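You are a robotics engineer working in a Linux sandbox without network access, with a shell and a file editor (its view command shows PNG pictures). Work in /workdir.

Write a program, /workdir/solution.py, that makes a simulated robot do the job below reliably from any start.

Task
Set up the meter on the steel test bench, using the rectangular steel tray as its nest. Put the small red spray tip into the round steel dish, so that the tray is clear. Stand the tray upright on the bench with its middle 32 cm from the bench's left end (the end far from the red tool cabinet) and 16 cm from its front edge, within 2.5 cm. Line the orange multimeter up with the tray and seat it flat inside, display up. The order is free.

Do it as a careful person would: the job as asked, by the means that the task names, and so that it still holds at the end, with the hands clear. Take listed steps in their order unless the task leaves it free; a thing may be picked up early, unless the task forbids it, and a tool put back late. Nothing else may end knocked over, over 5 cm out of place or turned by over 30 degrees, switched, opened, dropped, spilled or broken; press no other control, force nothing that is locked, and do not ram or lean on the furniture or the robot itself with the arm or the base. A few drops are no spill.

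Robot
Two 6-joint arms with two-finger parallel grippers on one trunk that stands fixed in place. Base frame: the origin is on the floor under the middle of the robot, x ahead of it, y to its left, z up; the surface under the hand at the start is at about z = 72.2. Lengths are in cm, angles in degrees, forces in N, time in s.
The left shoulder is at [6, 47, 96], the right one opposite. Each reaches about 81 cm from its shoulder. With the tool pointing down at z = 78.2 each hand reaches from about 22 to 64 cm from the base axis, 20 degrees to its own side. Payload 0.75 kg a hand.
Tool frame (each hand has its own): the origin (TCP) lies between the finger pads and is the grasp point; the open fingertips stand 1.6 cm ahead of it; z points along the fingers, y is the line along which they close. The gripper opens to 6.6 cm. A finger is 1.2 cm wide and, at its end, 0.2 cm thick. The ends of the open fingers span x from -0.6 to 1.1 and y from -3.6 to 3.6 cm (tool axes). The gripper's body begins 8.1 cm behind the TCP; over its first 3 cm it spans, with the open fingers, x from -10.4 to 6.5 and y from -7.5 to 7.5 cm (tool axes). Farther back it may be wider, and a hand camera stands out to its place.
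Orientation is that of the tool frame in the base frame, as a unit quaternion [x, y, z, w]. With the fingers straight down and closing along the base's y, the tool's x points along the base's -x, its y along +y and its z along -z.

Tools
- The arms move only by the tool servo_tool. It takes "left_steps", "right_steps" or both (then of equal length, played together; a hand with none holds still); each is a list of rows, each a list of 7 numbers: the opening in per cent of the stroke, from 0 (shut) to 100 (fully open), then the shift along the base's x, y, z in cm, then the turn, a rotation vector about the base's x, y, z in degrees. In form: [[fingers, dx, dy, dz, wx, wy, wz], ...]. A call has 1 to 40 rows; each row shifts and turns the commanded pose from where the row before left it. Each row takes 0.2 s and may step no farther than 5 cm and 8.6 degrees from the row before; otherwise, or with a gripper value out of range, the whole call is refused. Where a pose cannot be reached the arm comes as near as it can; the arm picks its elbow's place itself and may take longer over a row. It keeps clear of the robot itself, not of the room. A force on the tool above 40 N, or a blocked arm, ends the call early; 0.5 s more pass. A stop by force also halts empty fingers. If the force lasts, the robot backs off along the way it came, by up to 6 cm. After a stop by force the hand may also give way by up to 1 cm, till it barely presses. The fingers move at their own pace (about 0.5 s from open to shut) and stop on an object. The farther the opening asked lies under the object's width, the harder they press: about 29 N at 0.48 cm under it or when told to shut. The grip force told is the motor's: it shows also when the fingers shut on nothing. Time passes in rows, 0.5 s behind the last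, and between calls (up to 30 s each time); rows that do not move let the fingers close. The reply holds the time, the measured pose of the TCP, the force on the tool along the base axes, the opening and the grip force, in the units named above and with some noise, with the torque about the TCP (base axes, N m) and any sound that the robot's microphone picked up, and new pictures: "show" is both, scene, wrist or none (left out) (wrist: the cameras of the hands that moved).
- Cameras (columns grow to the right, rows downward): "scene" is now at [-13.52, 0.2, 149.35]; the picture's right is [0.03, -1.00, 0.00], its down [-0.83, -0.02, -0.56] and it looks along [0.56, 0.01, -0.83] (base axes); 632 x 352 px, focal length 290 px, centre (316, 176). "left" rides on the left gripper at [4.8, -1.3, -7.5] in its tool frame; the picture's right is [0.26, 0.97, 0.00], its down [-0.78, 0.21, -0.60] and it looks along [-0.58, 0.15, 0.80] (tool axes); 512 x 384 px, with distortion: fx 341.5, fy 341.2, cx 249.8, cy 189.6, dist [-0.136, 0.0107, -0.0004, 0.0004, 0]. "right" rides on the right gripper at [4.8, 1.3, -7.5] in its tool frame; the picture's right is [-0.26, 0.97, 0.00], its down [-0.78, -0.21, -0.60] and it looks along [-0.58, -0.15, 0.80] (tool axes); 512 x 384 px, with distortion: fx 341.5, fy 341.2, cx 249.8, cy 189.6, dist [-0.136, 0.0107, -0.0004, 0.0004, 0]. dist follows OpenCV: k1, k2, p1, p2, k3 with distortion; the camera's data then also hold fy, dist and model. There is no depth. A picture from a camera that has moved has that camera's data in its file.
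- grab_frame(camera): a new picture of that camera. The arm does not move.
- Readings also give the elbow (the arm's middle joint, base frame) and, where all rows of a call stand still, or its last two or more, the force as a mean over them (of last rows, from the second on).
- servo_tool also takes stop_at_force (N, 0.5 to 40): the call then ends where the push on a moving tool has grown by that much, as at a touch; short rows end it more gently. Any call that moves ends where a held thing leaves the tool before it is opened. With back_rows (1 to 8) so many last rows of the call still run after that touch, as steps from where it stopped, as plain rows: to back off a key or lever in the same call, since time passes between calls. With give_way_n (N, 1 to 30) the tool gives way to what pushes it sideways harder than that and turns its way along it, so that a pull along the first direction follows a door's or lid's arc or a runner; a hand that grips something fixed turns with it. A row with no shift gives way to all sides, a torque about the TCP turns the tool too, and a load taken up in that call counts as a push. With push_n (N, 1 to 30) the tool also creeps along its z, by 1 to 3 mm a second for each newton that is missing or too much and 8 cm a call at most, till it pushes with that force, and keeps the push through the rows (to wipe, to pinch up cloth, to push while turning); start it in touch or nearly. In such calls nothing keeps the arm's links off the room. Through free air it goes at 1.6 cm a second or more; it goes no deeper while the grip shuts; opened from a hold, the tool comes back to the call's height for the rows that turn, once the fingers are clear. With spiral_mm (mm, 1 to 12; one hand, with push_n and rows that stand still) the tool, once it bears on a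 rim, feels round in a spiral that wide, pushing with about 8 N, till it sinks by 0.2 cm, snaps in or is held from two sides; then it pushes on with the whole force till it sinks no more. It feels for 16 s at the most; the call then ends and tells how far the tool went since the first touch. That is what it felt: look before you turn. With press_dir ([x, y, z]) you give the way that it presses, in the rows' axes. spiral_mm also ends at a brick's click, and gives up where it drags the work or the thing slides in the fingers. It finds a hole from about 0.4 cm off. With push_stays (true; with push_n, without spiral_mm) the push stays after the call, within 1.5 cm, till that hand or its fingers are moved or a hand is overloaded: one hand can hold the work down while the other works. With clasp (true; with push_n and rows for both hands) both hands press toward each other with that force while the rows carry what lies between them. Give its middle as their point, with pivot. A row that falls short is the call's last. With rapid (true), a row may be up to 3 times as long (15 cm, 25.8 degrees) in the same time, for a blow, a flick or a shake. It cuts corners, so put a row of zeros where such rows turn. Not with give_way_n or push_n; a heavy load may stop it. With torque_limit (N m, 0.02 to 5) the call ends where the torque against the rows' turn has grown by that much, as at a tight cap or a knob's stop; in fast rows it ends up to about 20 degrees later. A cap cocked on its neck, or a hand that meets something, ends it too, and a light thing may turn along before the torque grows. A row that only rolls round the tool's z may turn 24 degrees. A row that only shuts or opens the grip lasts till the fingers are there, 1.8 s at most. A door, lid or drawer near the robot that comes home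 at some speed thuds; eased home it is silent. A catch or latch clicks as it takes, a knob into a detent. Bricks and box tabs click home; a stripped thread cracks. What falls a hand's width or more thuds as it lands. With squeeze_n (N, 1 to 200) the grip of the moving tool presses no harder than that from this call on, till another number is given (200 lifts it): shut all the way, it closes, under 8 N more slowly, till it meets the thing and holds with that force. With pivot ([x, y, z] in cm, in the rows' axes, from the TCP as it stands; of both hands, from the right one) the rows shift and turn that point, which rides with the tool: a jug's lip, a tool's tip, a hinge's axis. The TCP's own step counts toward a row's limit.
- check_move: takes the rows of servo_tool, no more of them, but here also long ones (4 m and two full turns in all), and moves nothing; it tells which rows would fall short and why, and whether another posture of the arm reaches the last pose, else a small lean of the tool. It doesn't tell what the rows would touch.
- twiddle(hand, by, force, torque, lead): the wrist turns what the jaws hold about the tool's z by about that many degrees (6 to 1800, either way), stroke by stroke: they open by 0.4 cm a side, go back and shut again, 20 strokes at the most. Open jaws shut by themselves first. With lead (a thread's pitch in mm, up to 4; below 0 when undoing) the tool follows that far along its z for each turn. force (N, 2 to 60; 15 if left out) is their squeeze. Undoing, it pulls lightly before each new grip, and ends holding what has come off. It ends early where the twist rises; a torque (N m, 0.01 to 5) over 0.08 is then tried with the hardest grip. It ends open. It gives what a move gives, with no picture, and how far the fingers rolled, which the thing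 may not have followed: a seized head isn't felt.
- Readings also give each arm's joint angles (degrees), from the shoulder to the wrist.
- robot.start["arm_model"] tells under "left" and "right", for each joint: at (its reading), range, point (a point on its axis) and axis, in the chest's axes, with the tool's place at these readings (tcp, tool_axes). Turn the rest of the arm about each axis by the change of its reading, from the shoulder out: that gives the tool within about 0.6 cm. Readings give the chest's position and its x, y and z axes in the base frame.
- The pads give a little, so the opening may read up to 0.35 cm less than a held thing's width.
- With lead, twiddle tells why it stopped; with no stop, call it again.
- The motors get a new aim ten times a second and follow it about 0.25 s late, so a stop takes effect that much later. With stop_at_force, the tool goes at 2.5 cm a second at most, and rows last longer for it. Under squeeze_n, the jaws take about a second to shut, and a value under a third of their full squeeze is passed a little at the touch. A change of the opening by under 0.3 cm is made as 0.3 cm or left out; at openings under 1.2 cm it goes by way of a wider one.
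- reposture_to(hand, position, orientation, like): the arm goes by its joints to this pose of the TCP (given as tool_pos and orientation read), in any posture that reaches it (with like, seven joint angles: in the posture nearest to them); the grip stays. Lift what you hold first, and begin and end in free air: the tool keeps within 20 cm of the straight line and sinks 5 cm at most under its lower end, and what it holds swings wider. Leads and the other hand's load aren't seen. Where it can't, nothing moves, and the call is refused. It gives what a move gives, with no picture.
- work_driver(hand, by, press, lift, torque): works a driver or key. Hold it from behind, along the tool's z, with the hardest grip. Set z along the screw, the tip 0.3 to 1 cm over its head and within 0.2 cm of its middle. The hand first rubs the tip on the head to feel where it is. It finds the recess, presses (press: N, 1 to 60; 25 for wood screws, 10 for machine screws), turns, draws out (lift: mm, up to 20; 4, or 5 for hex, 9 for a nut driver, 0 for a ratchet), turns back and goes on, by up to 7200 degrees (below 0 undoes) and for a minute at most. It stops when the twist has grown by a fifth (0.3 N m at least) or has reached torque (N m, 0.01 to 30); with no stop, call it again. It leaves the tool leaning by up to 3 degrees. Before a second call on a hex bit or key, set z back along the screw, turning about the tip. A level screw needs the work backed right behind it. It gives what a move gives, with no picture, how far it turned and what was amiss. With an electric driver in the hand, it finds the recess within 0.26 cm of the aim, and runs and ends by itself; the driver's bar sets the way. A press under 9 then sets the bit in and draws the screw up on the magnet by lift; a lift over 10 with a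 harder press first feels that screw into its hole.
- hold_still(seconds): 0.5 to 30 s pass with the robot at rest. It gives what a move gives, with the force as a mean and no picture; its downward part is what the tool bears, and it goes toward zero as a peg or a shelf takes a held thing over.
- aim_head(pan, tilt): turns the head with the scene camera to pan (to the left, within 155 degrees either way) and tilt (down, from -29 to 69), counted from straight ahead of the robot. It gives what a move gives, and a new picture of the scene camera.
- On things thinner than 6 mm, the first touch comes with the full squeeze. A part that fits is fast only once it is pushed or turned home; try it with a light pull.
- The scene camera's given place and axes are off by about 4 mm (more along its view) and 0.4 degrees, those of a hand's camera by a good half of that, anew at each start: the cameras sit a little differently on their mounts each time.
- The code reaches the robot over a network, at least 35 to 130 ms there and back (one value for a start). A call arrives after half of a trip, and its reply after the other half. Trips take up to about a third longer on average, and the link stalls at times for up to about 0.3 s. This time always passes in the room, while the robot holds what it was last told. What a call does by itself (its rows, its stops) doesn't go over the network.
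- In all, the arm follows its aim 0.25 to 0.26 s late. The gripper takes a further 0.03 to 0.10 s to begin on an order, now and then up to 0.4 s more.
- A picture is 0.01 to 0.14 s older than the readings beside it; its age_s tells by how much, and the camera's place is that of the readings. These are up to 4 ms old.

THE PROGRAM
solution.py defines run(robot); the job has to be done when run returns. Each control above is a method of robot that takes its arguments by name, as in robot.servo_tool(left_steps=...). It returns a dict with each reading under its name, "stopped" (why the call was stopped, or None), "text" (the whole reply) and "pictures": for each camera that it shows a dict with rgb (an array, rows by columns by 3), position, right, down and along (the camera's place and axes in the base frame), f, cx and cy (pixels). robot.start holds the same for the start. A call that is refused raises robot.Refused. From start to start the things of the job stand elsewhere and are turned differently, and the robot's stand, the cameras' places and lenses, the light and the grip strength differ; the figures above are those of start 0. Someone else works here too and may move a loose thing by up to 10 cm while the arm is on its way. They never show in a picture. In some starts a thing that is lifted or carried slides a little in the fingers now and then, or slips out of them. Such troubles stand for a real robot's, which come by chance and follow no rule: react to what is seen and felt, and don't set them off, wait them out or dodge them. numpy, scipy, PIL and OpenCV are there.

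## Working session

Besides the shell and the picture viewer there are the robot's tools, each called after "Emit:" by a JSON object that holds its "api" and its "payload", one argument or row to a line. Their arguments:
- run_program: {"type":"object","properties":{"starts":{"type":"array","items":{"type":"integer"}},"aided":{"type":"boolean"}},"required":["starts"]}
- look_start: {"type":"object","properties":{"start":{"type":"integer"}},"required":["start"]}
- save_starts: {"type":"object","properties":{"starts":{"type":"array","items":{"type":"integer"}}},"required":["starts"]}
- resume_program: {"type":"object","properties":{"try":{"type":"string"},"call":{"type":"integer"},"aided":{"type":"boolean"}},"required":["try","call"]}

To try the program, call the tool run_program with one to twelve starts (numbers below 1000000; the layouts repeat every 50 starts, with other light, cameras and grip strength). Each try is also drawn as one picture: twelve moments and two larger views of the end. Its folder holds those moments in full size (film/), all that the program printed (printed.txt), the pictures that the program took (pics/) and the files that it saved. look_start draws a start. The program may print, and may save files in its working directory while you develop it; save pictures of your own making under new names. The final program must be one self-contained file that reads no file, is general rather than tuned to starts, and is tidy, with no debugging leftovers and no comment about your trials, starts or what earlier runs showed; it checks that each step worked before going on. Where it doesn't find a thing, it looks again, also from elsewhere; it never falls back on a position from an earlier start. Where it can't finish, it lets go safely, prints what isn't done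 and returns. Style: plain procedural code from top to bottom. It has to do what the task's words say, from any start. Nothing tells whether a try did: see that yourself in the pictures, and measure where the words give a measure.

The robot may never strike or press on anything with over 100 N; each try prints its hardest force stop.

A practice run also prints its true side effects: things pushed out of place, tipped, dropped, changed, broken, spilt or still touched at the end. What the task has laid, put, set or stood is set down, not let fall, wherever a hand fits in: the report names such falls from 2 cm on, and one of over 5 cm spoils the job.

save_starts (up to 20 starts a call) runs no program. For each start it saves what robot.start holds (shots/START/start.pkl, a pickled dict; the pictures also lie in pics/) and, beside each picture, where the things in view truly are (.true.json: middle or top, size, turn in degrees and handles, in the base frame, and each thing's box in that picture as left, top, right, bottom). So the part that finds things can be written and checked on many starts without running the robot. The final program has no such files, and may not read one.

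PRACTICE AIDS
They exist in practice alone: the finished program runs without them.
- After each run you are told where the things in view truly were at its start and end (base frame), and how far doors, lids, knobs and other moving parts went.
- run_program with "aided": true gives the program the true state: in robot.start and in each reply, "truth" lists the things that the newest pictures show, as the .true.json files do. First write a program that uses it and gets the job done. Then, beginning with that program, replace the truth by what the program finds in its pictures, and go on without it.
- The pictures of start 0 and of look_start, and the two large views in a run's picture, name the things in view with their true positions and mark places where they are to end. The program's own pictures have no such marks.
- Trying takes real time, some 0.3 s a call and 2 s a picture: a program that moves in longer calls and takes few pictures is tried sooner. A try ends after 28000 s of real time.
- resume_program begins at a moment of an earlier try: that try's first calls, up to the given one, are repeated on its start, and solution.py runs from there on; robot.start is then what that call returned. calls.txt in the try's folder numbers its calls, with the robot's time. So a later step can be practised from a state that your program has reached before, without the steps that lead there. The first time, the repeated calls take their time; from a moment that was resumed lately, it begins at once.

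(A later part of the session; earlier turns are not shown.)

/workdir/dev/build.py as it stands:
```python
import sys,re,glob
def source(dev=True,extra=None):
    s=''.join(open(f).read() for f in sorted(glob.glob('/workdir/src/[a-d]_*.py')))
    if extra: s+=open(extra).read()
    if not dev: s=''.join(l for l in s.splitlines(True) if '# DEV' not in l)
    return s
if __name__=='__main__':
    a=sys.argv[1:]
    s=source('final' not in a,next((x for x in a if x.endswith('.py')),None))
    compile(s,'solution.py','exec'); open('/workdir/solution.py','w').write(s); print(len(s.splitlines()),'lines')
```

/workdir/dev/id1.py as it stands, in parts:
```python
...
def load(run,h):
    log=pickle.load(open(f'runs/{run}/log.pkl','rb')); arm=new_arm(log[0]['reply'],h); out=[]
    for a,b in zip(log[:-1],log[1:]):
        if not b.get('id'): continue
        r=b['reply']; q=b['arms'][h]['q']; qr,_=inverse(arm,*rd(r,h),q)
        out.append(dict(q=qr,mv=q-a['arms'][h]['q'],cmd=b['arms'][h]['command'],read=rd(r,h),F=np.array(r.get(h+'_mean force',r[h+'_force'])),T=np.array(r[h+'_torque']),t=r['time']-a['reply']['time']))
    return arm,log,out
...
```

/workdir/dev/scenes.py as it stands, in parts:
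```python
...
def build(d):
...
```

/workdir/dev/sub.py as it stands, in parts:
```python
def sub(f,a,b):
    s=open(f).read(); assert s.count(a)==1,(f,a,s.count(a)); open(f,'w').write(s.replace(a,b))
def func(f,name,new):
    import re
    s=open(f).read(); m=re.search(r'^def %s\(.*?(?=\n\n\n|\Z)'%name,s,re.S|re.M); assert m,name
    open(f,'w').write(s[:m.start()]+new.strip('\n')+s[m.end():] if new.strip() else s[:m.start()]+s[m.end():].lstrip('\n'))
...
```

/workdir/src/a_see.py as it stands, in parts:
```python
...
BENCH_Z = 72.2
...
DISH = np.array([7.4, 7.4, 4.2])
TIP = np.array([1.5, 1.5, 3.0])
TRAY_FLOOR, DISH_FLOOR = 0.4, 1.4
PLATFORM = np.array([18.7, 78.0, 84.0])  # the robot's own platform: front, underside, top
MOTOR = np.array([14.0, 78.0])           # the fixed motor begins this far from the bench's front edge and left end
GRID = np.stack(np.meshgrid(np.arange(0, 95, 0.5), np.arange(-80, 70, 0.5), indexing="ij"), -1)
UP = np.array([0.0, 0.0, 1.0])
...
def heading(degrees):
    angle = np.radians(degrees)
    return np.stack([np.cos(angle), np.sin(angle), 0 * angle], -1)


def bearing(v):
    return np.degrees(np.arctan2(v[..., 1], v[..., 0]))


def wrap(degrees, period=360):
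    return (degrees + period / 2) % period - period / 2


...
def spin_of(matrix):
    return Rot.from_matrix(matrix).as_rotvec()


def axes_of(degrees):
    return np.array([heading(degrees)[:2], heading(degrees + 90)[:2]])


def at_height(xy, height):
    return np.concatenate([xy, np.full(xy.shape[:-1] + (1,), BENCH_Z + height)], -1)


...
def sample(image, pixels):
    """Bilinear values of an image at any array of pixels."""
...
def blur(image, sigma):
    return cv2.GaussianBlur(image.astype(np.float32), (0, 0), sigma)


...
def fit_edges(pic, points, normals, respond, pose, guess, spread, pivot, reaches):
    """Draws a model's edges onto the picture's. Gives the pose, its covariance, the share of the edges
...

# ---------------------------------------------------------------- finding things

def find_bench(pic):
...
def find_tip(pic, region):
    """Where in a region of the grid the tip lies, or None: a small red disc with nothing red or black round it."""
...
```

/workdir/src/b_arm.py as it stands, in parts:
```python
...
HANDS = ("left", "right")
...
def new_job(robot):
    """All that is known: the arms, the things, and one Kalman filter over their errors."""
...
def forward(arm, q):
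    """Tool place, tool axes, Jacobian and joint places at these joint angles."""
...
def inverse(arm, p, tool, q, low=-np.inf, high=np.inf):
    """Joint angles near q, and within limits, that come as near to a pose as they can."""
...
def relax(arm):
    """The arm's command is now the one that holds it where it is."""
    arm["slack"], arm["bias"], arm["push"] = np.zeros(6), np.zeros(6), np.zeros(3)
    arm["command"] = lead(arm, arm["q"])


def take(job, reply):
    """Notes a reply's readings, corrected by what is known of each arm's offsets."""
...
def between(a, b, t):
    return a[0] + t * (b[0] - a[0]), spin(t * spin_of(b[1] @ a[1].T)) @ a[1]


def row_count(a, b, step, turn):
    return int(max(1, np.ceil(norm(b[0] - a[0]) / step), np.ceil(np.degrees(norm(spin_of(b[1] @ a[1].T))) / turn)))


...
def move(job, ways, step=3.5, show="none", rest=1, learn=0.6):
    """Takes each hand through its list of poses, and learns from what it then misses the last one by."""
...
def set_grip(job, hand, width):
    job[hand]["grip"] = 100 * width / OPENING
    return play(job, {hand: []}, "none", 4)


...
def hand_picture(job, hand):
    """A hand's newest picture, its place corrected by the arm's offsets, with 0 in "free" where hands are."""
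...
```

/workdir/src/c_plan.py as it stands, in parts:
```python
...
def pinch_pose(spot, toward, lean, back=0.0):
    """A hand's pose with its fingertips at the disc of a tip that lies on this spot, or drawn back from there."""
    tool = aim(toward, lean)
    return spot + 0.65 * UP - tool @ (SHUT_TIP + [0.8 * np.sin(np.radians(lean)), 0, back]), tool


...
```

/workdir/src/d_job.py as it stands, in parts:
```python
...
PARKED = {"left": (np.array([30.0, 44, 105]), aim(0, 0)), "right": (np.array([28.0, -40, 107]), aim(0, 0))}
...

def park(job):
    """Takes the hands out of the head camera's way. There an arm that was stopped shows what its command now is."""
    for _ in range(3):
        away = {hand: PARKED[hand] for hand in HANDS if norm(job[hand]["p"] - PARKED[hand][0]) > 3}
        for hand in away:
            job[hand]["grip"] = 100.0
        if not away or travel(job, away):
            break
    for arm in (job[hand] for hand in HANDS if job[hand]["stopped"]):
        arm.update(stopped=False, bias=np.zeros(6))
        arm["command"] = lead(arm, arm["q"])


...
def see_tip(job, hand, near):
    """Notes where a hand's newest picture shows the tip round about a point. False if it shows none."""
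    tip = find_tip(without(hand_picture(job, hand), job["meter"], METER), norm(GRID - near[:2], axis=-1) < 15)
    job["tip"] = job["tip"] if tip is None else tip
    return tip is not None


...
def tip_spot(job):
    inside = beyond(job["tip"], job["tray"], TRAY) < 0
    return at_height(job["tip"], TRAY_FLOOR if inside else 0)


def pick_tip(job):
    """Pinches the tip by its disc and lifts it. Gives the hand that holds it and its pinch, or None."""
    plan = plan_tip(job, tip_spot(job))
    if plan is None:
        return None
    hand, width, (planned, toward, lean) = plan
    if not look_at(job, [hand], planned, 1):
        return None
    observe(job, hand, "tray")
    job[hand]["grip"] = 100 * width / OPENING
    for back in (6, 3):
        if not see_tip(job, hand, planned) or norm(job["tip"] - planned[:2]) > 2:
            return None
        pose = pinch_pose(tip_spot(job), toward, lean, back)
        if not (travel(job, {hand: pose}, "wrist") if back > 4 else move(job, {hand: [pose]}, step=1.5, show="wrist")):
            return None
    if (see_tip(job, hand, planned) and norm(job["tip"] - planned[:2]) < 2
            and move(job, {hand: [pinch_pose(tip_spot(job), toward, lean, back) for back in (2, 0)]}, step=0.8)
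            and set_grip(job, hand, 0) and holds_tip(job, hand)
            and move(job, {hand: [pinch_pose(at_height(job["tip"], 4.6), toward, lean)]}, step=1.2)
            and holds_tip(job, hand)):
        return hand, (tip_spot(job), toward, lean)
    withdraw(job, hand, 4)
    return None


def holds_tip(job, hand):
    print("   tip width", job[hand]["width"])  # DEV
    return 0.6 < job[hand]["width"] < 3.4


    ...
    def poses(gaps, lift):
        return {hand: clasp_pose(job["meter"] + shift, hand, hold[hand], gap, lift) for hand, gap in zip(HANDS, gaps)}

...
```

View /workdir/viz/tp2.png

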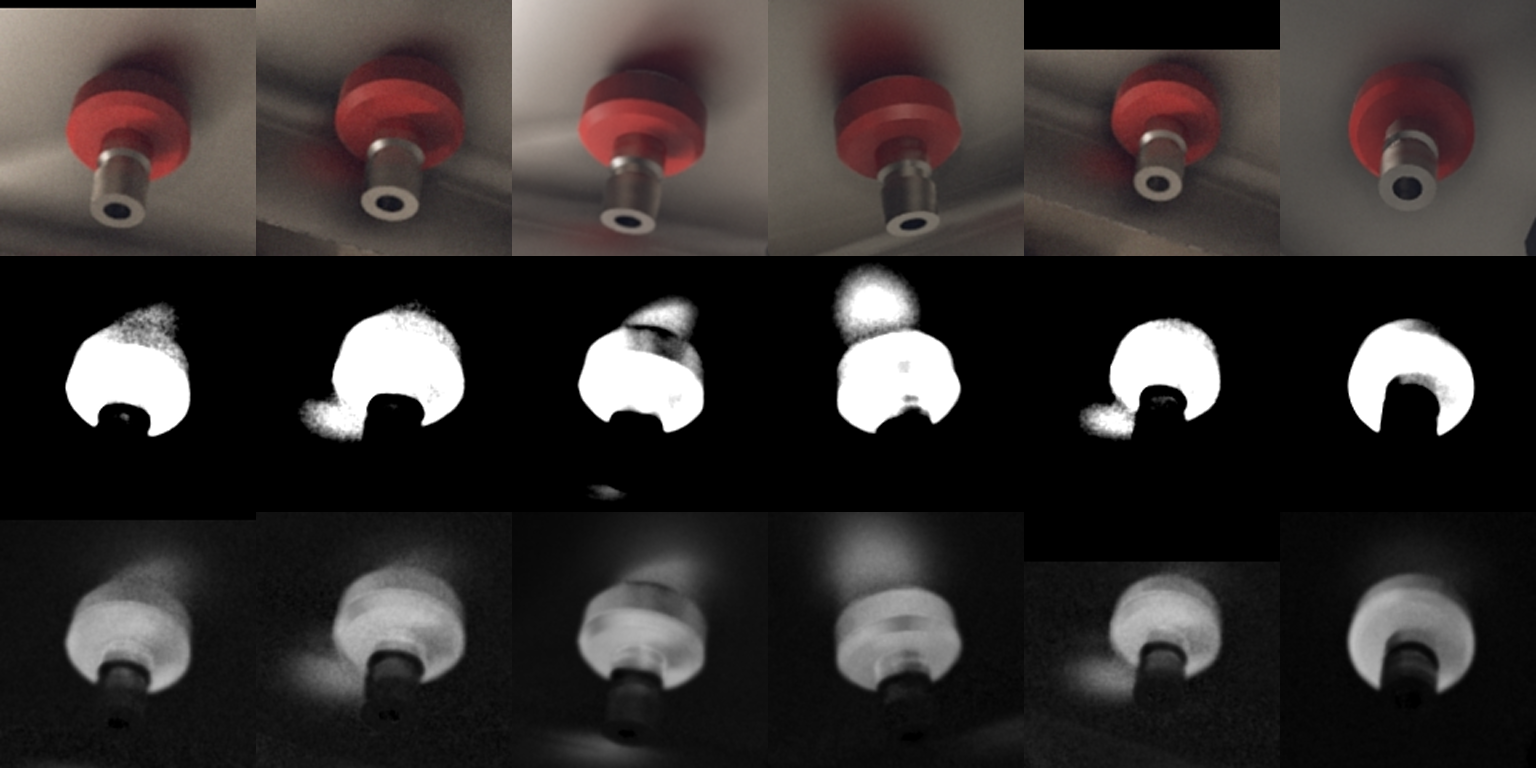

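```bash
cd /workdir; cat > dev/tp3.py <<'E'
import pickle, numpy as np, sys, glob
sys.path.insert(0,'/workdir/dev')
import build
exec(build.source(False))
np.set_printoptions(precision=2,suppress=True,linewidth=200)
DISC=(1.4,0.9)
def fit_tip(pic, spot):
    out = heading(bearing(spot - pic["position"]) + np.r_[-105:-24:4, 25:106:4])
    chroma = blur(pic["rgb"] @ [1.0, -1.0, 0.0], 0.6)
    scale = pic["f"] / norm(spot - pic["position"])
    fit = fit_edges(pic, DISC[0] * out + DISC[1] * UP, out, lambda pixels: -np.gradient(sample(chroma, pixels), axis=1),
                    np.r_[spot, 0, 0, 0], np.r_[spot, 0, 0, 0], np.array([1, 1, 0.5, 1e-3, 1e-3, 1e-3]), None, np.maximum(scale*np.array([0.6,0.3,0.15,0]),1.5))
    return fit
res=[]
for r in sys.argv[1:]:
    L=pickle.load(open(r,'rb'))
    for i,l in enumerate(L[:-3]):
        for h in HANDS:
            a=l['job'][h]; tip=l['job']['tip']
            if tip is None or h not in l['reply']['pictures']: continue
            if norm(a['p'][:2]-tip)<4.5 and 76.5<a['p'][2]<78.6 and a['width']>3.5 and L[i+2]['job'][h]['grip']==0 and L[i+1]['job'][h]['grip']>0:
                out=[]; row=[]
                ax=axes_of(bearing(-a['R'][:,0]))
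                for k in (i,i-1):
                    job=dict(L[k]['job'],reply=L[k]['reply'])
                    pic=hand_picture(job,h)
                    xy=find_tip(pic,norm(GRID-tip,axis=-1)<6)
                    if k==i: ref=xy
                    f=fit_tip(pic,at_height(xy,0.4))
                    d=np.r_[ax@(f['pose'][:2]-ref),f['pose'][2]-72.6]
                    out.append('%s v%.2f f%.2f sd%s'%(d,f['view'],f['found'],np.sqrt(np.diag(f['doubt']))[2:3])); row+=list(d)
                z=a['R'][:,2]; lean=np.degrees(np.arccos(-z[2]))
                print('%-13s'%r.split('/')[1],i,h[0],'lean %2.0f'%lean,' | '.join(out),'width',L[i+2]['job'][h]['width'],'zmiss %.2f'%L[i+2]['job'][h]['miss'][2])
                res.append([lean,*row])
res=np.array(res)
for lo in (0,9,18,27,36):
    m=np.abs(res[:,0]-lo)<4
    if m.any(): print(lo,m.sum(),res[m,1:].mean(0),res[m,1:].std(0))
E
python3 dev/tp3.py runs/047*/log.pkl runs/039*/log.pkl runs/03[1568]*/log.pkl
```

```text
047_start132  23 l lean 36 [-0.27 -0.    0.19] v1.00 f0.93 sd[0.09] | [-0.27 -0.04  0.15] v1.00 f0.98 sd[0.15] width 2.56 zmiss -0.23
047_start32   31 l lean 27 [-0.08 -0.01  0.1 ] v1.00 f1.00 sd[0.11] | [-0.11 -0.02  0.06] v1.00 f0.98 sd[0.17] width 2.65 zmiss -0.04
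047_start51   23 l lean 27 [-0.14  0.01  0.09] v1.00 f1.00 sd[0.11] | [-0.18  0.01  0.08] v1.00 f0.98 sd[0.18] width 2.65 zmiss -0.04
047_start78   50 l lean 36 [-0.39 -0.02  0.23] v1.00 f0.93 sd[0.09] | [-0.41 -0.04  0.23] v1.00 f0.95 sd[0.15] width 2.62 zmiss -0.11
047_start81   50 r lean 27 [ 0.24  0.   -0.02] v1.00 f0.98 sd[0.11] | [ 0.24 -0.01 -0.03] v1.00 f0.98 sd[0.17] width 2.66 zmiss -0.09
047_start82   23 l lean 27 [ 0.15  0.01 -0.14] v1.00 f0.95 sd[0.11] | [ 0.13 -0.02 -0.19] v1.00 f0.95 sd[0.17] width 0.0 zmiss -0.05
047_start82   32 l lean 27 [ 0.11  0.02 -0.18] v1.00 f1.00 sd[0.12] | [ 0.09  0.01 -0.19] v1.00 f0.98 sd[0.17] width 0.0 zmiss -0.12
047_start82   41 l lean 27 [ 0.03  0.03 -0.14] v1.00 f1.00 sd[0.11] | [-0.08 -0.01 -0.11] v1.00 f0.95 sd[0.18] width 0.0 zmiss -0.01
047_start82   60 l lean 36 [ 0.    0.03 -0.1 ] v1.00 f0.93 sd[0.1] | [-0.07  0.03 -0.11] v1.00 f0.98 sd[0.15] width 0.0 zmiss -0.05
047_start82   79 l lean 36 [ 0.09  0.04 -0.19] v1.00 f0.95 sd[0.1] | [-0.02  0.03 -0.2 ] v1.00 f0.98 sd[0.15] width 0.0 zmiss -0.09
047_start82   88 l lean 27 [-0.39  0.22 -0.1 ] v1.00 f0.88 sd[0.1] | [-0.43  0.22 -0.1 ] v1.00 f0.88 sd[0.17] width 1.04 zmiss -0.26
047_start86   39 l lean 36 [-0.21 -0.01  0.17] v1.00 f0.93 sd[0.1] | [-0.21  0.    0.15] v1.00 f0.98 sd[0.16] width 2.63 zmiss -0.12
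047_start89   39 l lean 27 [ 0.12  0.03 -0.14] v1.00 f1.00 sd[0.11] | [ 0.14  0.07 -0.19] v1.00 f0.95 sd[0.17] width 2.61 zmiss 0.21
039_start200  39 l lean 18 [-0.09  0.01  0.18] v1.00 f0.93 sd[0.12] | [-0.08  0.03  0.2 ] v1.00 f0.95 sd[0.19] width 2.62 zmiss -0.08
039_start201  34 l lean 27 [ 0.03  0.01 -0.01] v1.00 f1.00 sd[0.11] | [-0.05 -0.04 -0.01] v1.00 f0.98 sd[0.17] width 2.64 zmiss 0.11
039_start208  23 r lean 27 [0.11 0.02 0.22] v1.00 f0.95 sd[0.1] | [0.05 0.09 0.24] v1.00 f1.00 sd[0.16] width 2.64 zmiss -0.14
039_start217  39 l lean  9 [-0.11  0.02  0.13] v1.00 f0.95 sd[0.13] | [-0.1   0.    0.13] v1.00 f0.98 sd[0.2] width 2.66 zmiss 0.02
039_start220  15 r lean 27 [ 0.34 -0.02 -0.07] v1.00 f0.95 sd[0.11] | [ 0.28 -0.   -0.07] v1.00 f0.95 sd[0.16] width 2.62 zmiss -0.10
039_start221  31 l lean 18 [-0.16  0.01  0.17] v1.00 f0.95 sd[0.12] | [-0.15  0.    0.17] v1.00 f0.95 sd[0.18] width 2.62 zmiss -0.00
039_start222  23 l lean 36 [-0.73 -0.02  0.38] v1.00 f0.88 sd[0.09] | [-0.78 -0.11  0.35] v1.00 f0.95 sd[0.15] width 2.48 zmiss -0.08
039_start223  23 l lean 27 [-0.25 -0.02  0.14] v1.00 f0.98 sd[0.1] | [-0.25 -0.02  0.12] v1.00 f0.95 sd[0.16] width 2.62 zmiss 0.03
039_start225  15 l lean 27 [-0.18 -0.01  0.18] v1.00 f1.00 sd[0.1] | [-0.25  0.03  0.16] v1.00 f0.98 sd[0.17] width 2.63 zmiss 0.01
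039_start226  39 r lean 27 [ 0.13 -0.01  0.1 ] v1.00 f0.95 sd[0.1] | [ 0.1  -0.01  0.11] v1.00 f0.95 sd[0.16] width 2.65 zmiss -0.09
039_start227  23 l lean 27 [-0.02  0.    0.06] v1.00 f0.98 sd[0.1] | [-0.02 -0.04  0.05] v1.00 f0.98 sd[0.17] width 2.64 zmiss -0.02
039_start228  47 l lean 18 [-0.02  0.04 -0.01] v1.00 f0.95 sd[0.12] | [-0.03  0.04 -0.01] v1.00 f0.98 sd[0.18] width 2.63 zmiss -0.04
031_start51   23 l lean 27 [-0.16  0.01  0.11] v1.00 f1.00 sd[0.1] | [-0.16  0.02  0.09] v1.00 f0.98 sd[0.17] width 2.65 zmiss -0.05
031_start58   23 r lean 27 [-0.01  0.03  0.29] v1.00 f0.95 sd[0.11] | [-0.03  0.04  0.31] v1.00 f0.95 sd[0.16] width 2.63 zmiss 0.00
031_start60   23 l lean 27 [-0.23 -0.03  0.04] v1.00 f0.98 sd[0.1] | [-0.22 -0.02  0.01] v1.00 f0.95 sd[0.16] width 2.62 zmiss -0.10
031_start61   39 l lean 27 [0.06 0.02 0.  ] v1.00 f0.98 sd[0.11] | [ 0.08  0.02 -0.03] v1.00 f0.95 sd[0.18] width 2.63 zmiss -0.12
031_start64   39 l lean 27 [-0.11 -0.    0.1 ] v1.00 f0.98 sd[0.11] | [-0.07 -0.03  0.03] v1.00 f0.98 sd[0.16] width 2.63 zmiss -0.07
031_start65   31 l lean 18 [-0.1   0.    0.05] v1.00 f0.95 sd[0.12] | [-0.1   0.   -0.02] v1.00 f0.95 sd[0.19] width 2.62 zmiss -0.12
031_start66   39 r lean 36 [-0.18 -0.03  0.04] v1.00 f0.90 sd[0.1] | [-0.18 -0.03  0.05] v1.00 f0.95 sd[0.15] width 2.64 zmiss -0.05
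031_start69   39 l lean 27 [-0.03  0.    0.05] v1.00 f0.98 sd[0.1] | [ 0.01 -0.02  0.02] v1.00 f0.95 sd[0.17] width 2.64 zmiss -0.12
031_start70   15 r lean 27 [0.26 0.   0.08] v1.00 f0.93 sd[0.11] | [0.22 0.   0.11] v1.00 f0.95 sd[0.16] width 2.64 zmiss 0.11
031_start71   31 l lean 18 [-0.01  0.02 -0.02] v1.00 f0.95 sd[0.12] | [-0.02  0.03  0.04] v1.00 f0.95 sd[0.18] width 2.64 zmiss -0.04
031_start73   35 l lean 18 [-0.16 -0.    0.12] v1.00 f0.95 sd[0.11] | [-0.17 -0.01  0.11] v1.00 f0.95 sd[0.18] width 2.64 zmiss -0.10
031_start74   34 l lean 27 [-0.08  0.01  0.04] v1.00 f0.98 sd[0.1] | [-0.09 -0.01  0.04] v1.00 f0.95 sd[0.17] width 2.64 zmiss 0.00
035_start102  31 l lean 27 [-0.15 -0.    0.11] v1.00 f0.98 sd[0.11] | [-0.12 -0.02  0.11] v1.00 f0.98 sd[0.17] width 2.64 zmiss -0.06
035_start103  31 l lean 27 [-0.22 -0.    0.09] v1.00 f1.00 sd[0.11] | [-0.24 -0.04  0.06] v1.00 f0.95 sd[0.17] width 2.65 zmiss 0.01
035_start104  39 r lean 27 [0.08 0.   0.19] v1.00 f0.95 sd[0.11] | [0.06 0.01 0.15] v1.00 f0.95 sd[0.17] width 2.64 zmiss -0.08
035_start105  47 l lean 27 [-0.05 -0.01  0.1 ] v1.00 f1.00 sd[0.1] | [-0.03 -0.05  0.12] v1.00 f0.98 sd[0.16] width 2.63 zmiss -0.00
035_start106  39 l lean 27 [-0.07 -0.01 -0.07] v1.00 f0.95 sd[0.11] | [-0.1  -0.02 -0.13] v1.00 f0.95 sd[0.16] width 2.63 zmiss -0.07
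035_start107  31 l lean 27 [-0.16  0.01  0.07] v1.00 f1.00 sd[0.11] | [-0.17 -0.    0.04] v1.00 f0.95 sd[0.17] width 2.66 zmiss -0.04
035_start109  23 l lean 18 [ 0.    0.03 -0.07] v1.00 f0.95 sd[0.12] | [ 0.01  0.02 -0.06] v1.00 f0.98 sd[0.18] width 2.62 zmiss -0.09
035_start112  39 l lean 27 [-0.21 -0.01  0.2 ] v1.00 f0.98 sd[0.1] | [-0.21 -0.    0.18] v1.00 f0.98 sd[0.17] width 2.63 zmiss -0.17
035_start113  27 l lean 27 [-0.34 -0.04  0.29] v1.00 f1.00 sd[0.1] | [-0.32 -0.06  0.25] v1.00 f0.98 sd[0.17] width 2.62 zmiss -0.20
035_start118  23 l lean 36 [-0.01  0.04 -0.05] v1.00 f0.90 sd[0.1] | [ 0.05  0.01 -0.12] v1.00 f0.95 sd[0.15] width 2.63 zmiss -0.15
035_start124  30 l lean 27 [-0.1  -0.    0.01] v1.00 f1.00 sd[0.11] | [-0.13 -0.   -0.04] v1.00 f0.95 sd[0.17] width 2.62 zmiss -0.05
035_start151  23 l lean 36 [-0.16  0.02  0.05] v1.00 f0.90 sd[0.09] | [-0.17  0.03  0.03] v1.00 f0.98 sd[0.14] width 2.64 zmiss -0.00
036_start110  23 l lean  9 [-0.22 -0.01  0.28] v1.00 f0.95 sd[0.13] | [-0.26  0.01  0.32] v1.00 f0.95 sd[0.19] width 2.63 zmiss -0.09
036_start111  31 l lean 27 [-0.09 -0.01  0.1 ] v1.00 f1.00 sd[0.1] | [-0.04  0.    0.05] v1.00 f0.98 sd[0.18] width 2.62 zmiss -0.04
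036_start114  31 l lean 27 [-0.2  -0.02  0.11] v1.00 f0.98 sd[0.11] | [-0.24 -0.05  0.07] v1.00 f0.98 sd[0.18] width 2.63 zmiss 0.01
036_start115  31 l lean 18 [-0.02  0.03  0.07] v1.00 f0.93 sd[0.12] | [-0.02 -0.01  0.04] v1.00 f0.98 sd[0.19] width 2.62 zmiss 0.02
036_start116  39 r lean 36 [-0.15  0.01  0.26] v1.00 f0.88 sd[0.09] | [-0.16 -0.    0.27] v1.00 f0.93 sd[0.15] width 2.62 zmiss 0.01
036_start119  39 l lean 27 [-0.1  -0.01  0.08] v1.00 f0.98 sd[0.11] | [-0.09  0.01  0.04] v1.00 f0.95 sd[0.17] width 2.66 zmiss 0.07
038_start110  23 l lean  9 [-0.23  0.    0.28] v1.00 f0.93 sd[0.13] | [-0.26  0.    0.27] v1.00 f0.95 sd[0.2] width 2.63 zmiss -0.03
038_start111  43 l lean 27 [-0.04 -0.01  0.05] v1.00 f1.00 sd[0.11] | [0.01 0.02 0.01] v1.00 f0.95 sd[0.17] width 2.62 zmiss -0.07
038_start114  31 l lean 27 [-0.15 -0.02  0.12] v1.00 f0.98 sd[0.11] | [-0.12 -0.04  0.1 ] v1.00 f0.95 sd[0.18] width 2.63 zmiss 0.00
038_start115  31 l lean 18 [-0.03  0.03  0.06] v1.00 f0.93 sd[0.13] | [-0.1   0.    0.07] v1.00 f0.93 sd[0.19] width 2.62 zmiss -0.00
038_start116  39 r lean 36 [-0.27  0.02  0.26] v1.00 f0.88 sd[0.09] | [-0.28 -0.03  0.29] v1.00 f0.95 sd[0.15] width 2.62 zmiss -0.08
038_start119  43 r lean 27 [ 0.16 -0.05  0.06] v1.00 f0.98 sd[0.11] | [ 0.12 -0.05  0.03] v1.00 f0.98 sd[0.18] width 2.66 zmiss -0.10
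9 3 [-0.19  0.    0.23 -0.2   0.    0.24] [0.05 0.01 0.07 0.08 0.   0.08]
18 9 [-0.07  0.02  0.06 -0.07  0.01  0.06] [0.06 0.01 0.08 0.06 0.02 0.08]
27 38 [-0.05  0.    0.06 -0.06 -0.    0.04] [0.16 0.04 0.11 0.16 0.05 0.12]
36 11 [-0.21  0.01  0.11 -0.23 -0.01  0.1 ] [0.21 0.02 0.17 0.21 0.04 0.18]
```

```bash
cd /workdir; cat dev/sub.py; python3 - <<'E'
import sys; sys.path.insert(0,'dev')
from sub import *
sub(A,'''# ---------------------------------------------------------------- finding things
''','''def fit_tip(pic, spot):
    """The spot on which the tip stands, by its disc's far edge, whose size also tells its height; else the guess."""
    guess, out = np.r_[spot, 0, 0, 0], heading(bearing(spot - pic["position"]) + np.r_[-105:-24:4, 25:106:4])
    red = blur(pic["rgb"] @ [1.0, -1.0, 0.0], 0.6)
    reaches = np.maximum(pic["f"] / norm(spot - pic["position"]) * np.array([0.6, 0.3, 0.15, 0]), 1.5)
    fit = fit_edges(pic, DISC[0] * out + DISC[1] * UP, out, lambda pixels: -np.gradient(sample(red, pixels), axis=1),
                    guess, guess, np.array([1, 1, 0.5, 1e-3, 1e-3, 1e-3]), None, reaches)
    print("   fit_tip", fit["pose"][:3] - spot, fit["view"], fit["found"])  # DEV
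    return fit["pose"][:3] if fit["view"] > 0.6 and fit["found"] > 0.75 else spot


# ---------------------------------------------------------------- finding things
''')
sub(A,'''TIP = np.array([1.5, 1.5, 3.0])
''','''TIP = np.array([1.5, 1.5, 3.0])
DISC = np.array([1.4, 0.97])             # the tip's red foot: radius, height
''')
sub(C,'return spot + 0.65 * UP - tool','return spot + 0.4 * UP - tool')
sub(D,'''    if (see_tip(job, hand, planned) and norm(job["tip"] - planned[:2]) < 2
            and move(job, {hand: [pinch_pose(tip_spot(job), toward, lean, back) for back in (2, 0)]}, step=0.8)
            and set_grip(job, hand, 0) and holds_tip(job, hand)
            and move(job, {hand: [pinch_pose(at_height(job["tip"], 4.6), toward, lean)]}, step=1.2)
            and holds_tip(job, hand)):
        return hand, (tip_spot(job), toward, lean)
''','''    if not see_tip(job, hand, planned) or norm(job["tip"] - planned[:2]) > 2:
        return None
    spot = fit_tip(hand_picture(job, hand), tip_spot(job))
    if (move(job, {hand: [pinch_pose(spot, toward, lean, back) for back in (2, 0)]}, step=0.8)
            and set_grip(job, hand, 0) and holds_tip(job, hand)
            and move(job, {hand: [pinch_pose(spot + 4.2 * UP, toward, lean)]}, step=1.2) and holds_tip(job, hand)):
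        return hand, (spot, toward, lean)
''')
func(B,'travel','''def high_way(arm, p, tool):
    """A way to a pose that lies above everything on the bench. Halfway the tool is turned as by the joints,
    since the shortest turn may wind the wrist up."""
    q = inverse(arm, p, tool, arm["at"])
    q[3:] = q[3:] if q[4] > 0 else q[3:] * [1, -1, 1] + [np.pi, 0, np.pi]
    turned = forward(arm, (arm["q"] + wrap(q, 2 * np.pi)) / 2)[1]
    first, last = (np.r_[end[:2], max(end[2], BENCH_Z + 18)] for end in (arm["p"], p))
    return [(first, arm["R"]), ((first + last) / 2, turned), (last, tool), (p, tool)]


def travel(job, poses, show="none"):
    ways = {hand: high_way(job[hand], *pose) for hand, pose in poses.items()}
    return move(job, ways, step=4.2, show=show, rest=2, learn=0.3)
''')
E
sed -n '/^def high_way/,/^def hand_balls/p' src/b_arm.py
cat > dev/hw.py <<'E'
import pickle, numpy as np, sys, glob
sys.path.insert(0,'/workdir/dev')
import build
exec(build.source(False))
np.set_printoptions(precision=1,suppress=True,linewidth=200)
class R: pass
rb=R(); rb.start=pickle.load(open('/workdir/shots/0/start.pkl','rb'))
job=new_job(rb)
arm=job['left']; q=np.radians([20,10,90,40,50,30.]); q2=q.copy(); q2[3:]=q[3:]*[1,-1,1]+[np.pi,0,np.pi]
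print('flip',forward(arm,q)[0]-forward(arm,q2)[0],np.degrees(spin_of(forward(arm,q)[1]@forward(arm,q2)[1].T)))
def follow(arm,way):
    q=arm['q']; qs=[q]
    for a,b in zip([(arm['p'],arm['R'])]+way,way):
        n=row_count(a,b,4.2,6.5)
        for k in range(n):
            q=inverse(arm,*between(a,b,(k+1)/n),q); qs.append(q)
    return np.degrees(qs)
out=[]
for r in sys.argv[1:]:
    L=pickle.load(open(r,'rb'))
    for i in range(1,len(L)):
        for h in HANDS:
            a,b=L[i-1]['job'][h],L[i]['job'][h]
            if norm(a['p']-b['p'])>12 and b['grip']>30 :
                a=dict(a); a['p'],a['R']=a['read']
                way=high_way(a,*b['read'])
                old=[way[0],way[2],way[3]]
                dev=np.degrees(norm(spin_of(between(way[0],way[2],0.5)[1]@way[1][1].T)))
                qn,qo=follow(a,way),follow(a,old)
                out.append((dev,qn[:,4].min(),qo[:,4].min(),np.abs(qn[:,[3,5]]).max(),np.abs(qo[:,[3,5]]).max(),np.abs(qn[-1]-np.degrees(b['q'])).max(),len(qn),len(qo)))
                if dev>25 or out[-1][1]<18 or out[-1][5]>2: print(r.split('/')[1],i,h,np.array(out[-1]),np.degrees(a['q']),np.degrees(b['q']))
out=np.array(out); print(len(out)); print(np.percentile(out,[0,5,50,95,100],axis=0))
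E
python3 dev/hw.py runs/047*/log.pkl runs/039*/log.pkl runs/035*/log.pkl
```

```text
def sub(f,a,b):
    s=open(f).read(); assert s.count(a)==1,(f,a,s.count(a)); open(f,'w').write(s.replace(a,b))
def func(f,name,new):
    import re
    s=open(f).read(); m=re.search(r'^def %s\(.*?(?=\n\n\n|\Z)'%name,s,re.S|re.M); assert m,name
    open(f,'w').write(s[:m.start()]+new.strip('\n')+s[m.end():] if new.strip() else s[:m.start()]+s[m.end():].lstrip('\n'))
A,B,C,D=['/workdir/src/%s.py'%n for n in ('a_see','b_arm','c_plan','d_job')]
def high_way(arm, p, tool):
    """A way to a pose that lies above everything on the bench. Halfway the tool is turned as by the joints,
    since the shortest turn may wind the wrist up."""
    q = inverse(arm, p, tool, arm["at"])
    q[3:] = q[3:] if q[4] > 0 else q[3:] * [1, -1, 1] + [np.pi, 0, np.pi]
    turned = forward(arm, (arm["q"] + wrap(q, 2 * np.pi)) / 2)[1]
    first, last = (np.r_[end[:2], max(end[2], BENCH_Z + 18)] for end in (arm["p"], p))
    return [(first, arm["R"]), ((first + last) / 2, turned), (last, tool), (p, tool)]


def travel(job, poses, show="none"):
    ways = {hand: high_way(job[hand], *pose) for hand, pose in poses.items()}
    return move(job, ways, step=4.2, show=show, rest=2, learn=0.3)


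def hand_balls(width):
flip [ 0. -0.  0.] [ 0. -0. -0.]
047_start78 33 right [  2.6  13.8  13.8 172.3 172.3   0.1  18.   18. ] [  48.    32.2   91.6  -20.7   41.3 -131.5] [  44.6  -15.5  146.3  -70.3   13.8 -172.4]
047_start78 37 right [168.5   0.8 -92.2 175.3 175.3 184.4  49.   15. ] [  35.2  -23.7  154.   -88.3    0.8 -175.3] [   9.7  -25.2  113.7 -174.1  -92.2 -170.9]
047_start78 67 right [167.7 -92.5 -91.5 185.9 174.2 360.   53.   11. ] [  10.6  -24.3  113.7 -174.   -91.5 -169.1] [  55.5   -0.7  122.5 -174.1  -50.  -174.2]
047_start78 70 right [171.3 -76.2 -91.3 354.1 174.1 182.6  54.   11. ] [  53.3  -11.2  121.4 -174.   -62.  -173.9] [  10.3  -25.   114.2 -174.1  -91.3 -167.9]
047_start78 72 right [167.9 -92.1 -91.3 186.1 174.1 360.   53.   11. ] [  10.3  -25.   114.1 -174.1  -91.3 -167.9] [  55.6   -0.3  122.1 -173.9  -50.2 -174.1]
047_start78 75 right [171.2 -76.2 -91.5 354.2 174.2 183.   54.   11. ] [  52.7  -11.   121.3 -173.9  -62.  -174.2] [  10.3  -25.1  114.  -174.2  -91.5 -167.8]
047_start78 77 right [167.7 -92.5 -91.5 186.1 174.2 360.   53.   11. ] [  10.2  -25.1  113.9 -174.2  -91.5 -167.8] [  55.6   -0.6  122.6 -173.9  -49.7 -174.2]
047_start78 80 right [170.9 -76.1 -91.6 353.9 174.1 183.1  54.   11. ] [  53.1  -11.4  122.5 -174.1  -60.8 -174.1] [  10.2  -25.   113.9 -173.9  -91.6 -167.9]
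047_start78 82 right [167.8 -92.5 -91.6 186.  174.1 360.   53.   11. ] [  10.1  -25.   113.9 -174.   -91.6 -168. ] [  55.8   -0.5  122.3 -174.   -49.9 -174.1]
047_start78 85 right [171.2 -76.1 -91.5 354.  174.2 182.9  54.   11. ] [  53.4  -10.5  121.3 -174.   -61.7 -174.2] [   9.7  -24.8  113.8 -174.   -91.5 -168.6]
047_start81 37 right [168.2   0.8 -91.8 170.7 173.9 183.6  49.   15. ] [  34.4  -25.6  154.7  -90.5    0.8 -170.7] [  15.6  -24.4  112.5 -173.9  -91.8 -161.7]
047_start81 48 right [169.  -92.  -91.9 185.8 174.4 360.   54.   13. ] [  15.5  -24.3  112.1 -174.   -91.9 -161.7] [  56.3   26.9   87.3 -174.2  -56.  -173.8]
047_start81 49 right [175.5 -61.2 -59.3 175.1 175.1   0.   60.    8. ] [  56.3   26.9   87.3 -174.2  -56.  -173.8] [  53.2   44.4   76.1 -173.4  -31.1 -174.6]
047_start81 60 right [164.9 -92.  -90.8 280.7 175.4   0.   57.   17. ] [  34.1   51.4   64.2 -172.9  -27.2 -174.5] [  15.1  -24.8  113.1 -173.9  -90.8 -161.9]
047_start81 62 right [167.3 -91.6 -90.7 186.  174.1 360.   53.   11. ] [  15.1  -24.8  113.2 -173.9  -90.7 -162. ] [  54.9   -4.   126.  -174.   -46.  -173.5]
047_start81 65 right [170.7 -90.7 -90.7 533.9 174.2 360.   54.   11. ] [  52.7  -15.4  124.6 -173.9  -58.5 -174.2] [  15.2  -24.3  112.8 -173.9  -90.7 -161.5]
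047_start81 67 right [167.3 -91.5 -90.7 186.1 174.4 360.   53.   11. ] [  15.2  -24.3  112.7 -173.9  -90.7 -161.5] [  54.5   -4.   125.8 -173.9  -45.9 -174.4]
047_start81 70 right [170.7 -90.8 -90.8 533.9 174.1 360.   54.   11. ] [  52.3  -15.4  124.  -174.1  -58.9 -173.6] [  15.   -24.3  112.6 -173.9  -90.8 -161.8]
047_start81 72 right [167.2 -91.6 -90.9 186.2 174.8 360.   53.   11. ] [  15.   -24.3  112.6 -173.9  -90.9 -161.8] [  54.2   -4.   126.  -173.8  -45.7 -174.8]
047_start81 75 right [170.6 -90.7 -90.7 533.9 174.1 360.   54.   11. ] [  52.1  -15.4  124.3 -174.1  -58.3 -173.9] [  15.3  -24.3  112.6 -173.9  -90.7 -161.6]
047_start81 77 right [167.3 -91.5 -90.8 186.1 174.4 360.   53.   11. ] [  15.3  -24.3  112.5 -173.9  -90.8 -161.6] [  54.5   -3.5  125.7 -173.9  -45.8 -174.4]
047_start81 80 right [170.8 -90.7 -90.7 533.9 174.  360.   54.   11. ] [  52.6  -15.2  124.  -174.   -58.9 -174. ] [  15.3  -24.4  112.8 -173.9  -90.7 -161.4]
047_start81 82 right [167.2 -91.5 -90.8 186.  174.3 360.   53.   11. ] [  15.3  -24.4  112.7 -173.9  -90.8 -161.4] [  54.4   -3.9  126.1 -174.   -45.4 -174.3]
047_start81 85 right [170.5 -90.7 -90.7 533.9 174.  360.   54.   11. ] [  52.4  -15.2  124.8 -174.   -57.9 -174. ] [  15.3  -24.5  112.9 -173.9  -90.7 -161.5]
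681
[[  0.  -92.5 -92.2   2.    2.    0.    7.    7. ]
 [  0.   25.6  25.6   9.2   9.2   0.    9.    9. ]
 [  0.2  58.2  58.1  30.6  30.6   0.   13.   12. ]
 [ 19.2  85.3  85.2 128.1 128.1   0.   27.   21. ]
 [175.5  91.3  91.3 533.9 175.4 360.   60.   33. ]]
```

```bash
cd /workdir; python3 - <<'E'
import sys; sys.path.insert(0,'dev')
from sub import *
sub(B,'''def hand_balls(width):''','''def unwind(job, hand, pose):
    """Takes an arm by its joints to a pose, in the usual posture. Its command is then known exactly."""
    try:
        take(job, job["robot"].reposture_to(hand=hand, position=pose[0].tolist(), like=[0, 0, 0, 100, 0, 80, 0],
                                            orientation=Rot.from_matrix(pose[1]).as_quat().tolist()))
    except job["robot"].Refused as refusal:
        print("Stopped:", refusal)
        return
    relax(job[hand])
    if not job["reply"]["stopped"]:
        job[hand].update(command=pose, stopped=False)


def hand_balls(width):''')
func(D,'park','''def park(job):
    """Takes the hands out of the head camera's way, and sets an arm to rights that was stopped."""
    for _ in range(2):
        away = {hand: PARKED[hand] for hand in HANDS if norm(job[hand]["p"] - PARKED[hand][0]) > 3}
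        for hand in away:
            job[hand]["grip"] = 100.0
        if not away or travel(job, away):
            break
    for hand in HANDS:
        if (job[hand]["stopped"] or job[hand]["q"][4] < 0) and job[hand]["p"][2] > BENCH_Z + 15:
            unwind(job, hand, PARKED[hand])
''')
E
python3 dev/build.py; sed -n 15,32p runs/047_start81/calls.txt | cut -c1-150
```

```text
1512 lines
15 47.5 s servo_tool
16 49.3 s servo_tool
17 54.5 s servo_tool
18 56.3 s servo_tool
19 57.4 s servo_tool
20 58.5 s aim_head
21 62.9 s servo_tool
22 64.0 s servo_tool
23 65.1 s servo_tool
24 68.2 s servo_tool
25 71.6 s servo_tool
26 73.8 s servo_tool
27 75.5 s servo_tool
28 78.3 s servo_tool
29 79.3 s servo_tool
30 81.3 s servo_tool
31 83.0 s servo_tool
32 84.6 s servo_tool
```

Emit:
{"api": "resume_program", "payload": {
  "try": "047_start81",
  "call": 19,
  "aided": true
}}

```text
start 81: the program ran to its end; ended at 184 s after 49 calls; force stops 0; side effects: none; picture: runs/048_start81/film.png
truly, at the start (base frame, cm): red spray tip middle [42.0, 14.2, 74.0], turned -90.0 degrees; parts dish top [63.4, -5.2, 73.6], turned -164.0 degrees; steel drip tray middle [42.0, 14.2, 73.9], turned -90.0 degrees; the steel test bench top [47.0, 10.0, 72.2], turned -90.0 degrees; orange multimeter middle [36.2, -19.7, 75.0], turned -86.0 degrees; drip tray top [42.0, 14.2, 72.6], turned -90.0 degrees; brass hose nipple middle [32.0, -41.2, 73.9], turned -50.0 degrees; steel parts dish middle [63.4, -5.2, 74.3], turned -164.0 degrees; black spray gun middle [55.3, -31.5, 73.8], turned -80.0 degrees
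truly, at the end (base frame, cm): red spray tip middle [62.6, -6.0, 75.0], turned -108.0 degrees; parts dish top [63.4, -5.2, 73.6], turned -164.0 degrees; steel drip tray middle [42.6, 4.5, 73.9], turned -90.0 degrees; the steel test bench top [47.0, 10.0, 72.2], turned -90.0 degrees; orange multimeter middle [42.9, 4.8, 75.4], turned -90.0 degrees; brass hose nipple middle [32.0, -41.2, 73.9], turned -50.0 degrees; motor shaft middle [37.8, -64.4, 83.5], turned to 0.0 degrees (shut 0.0, open 360.0); brass hose union middle [46.0, -47.2, 73.7], turned -110.0 degrees
truly, parts that move: motor shaft turns from 0 (shut) to 360 (open) degrees: 0 at the start, 0 to 0 on the way, 0 at the end
TTT Done.
```

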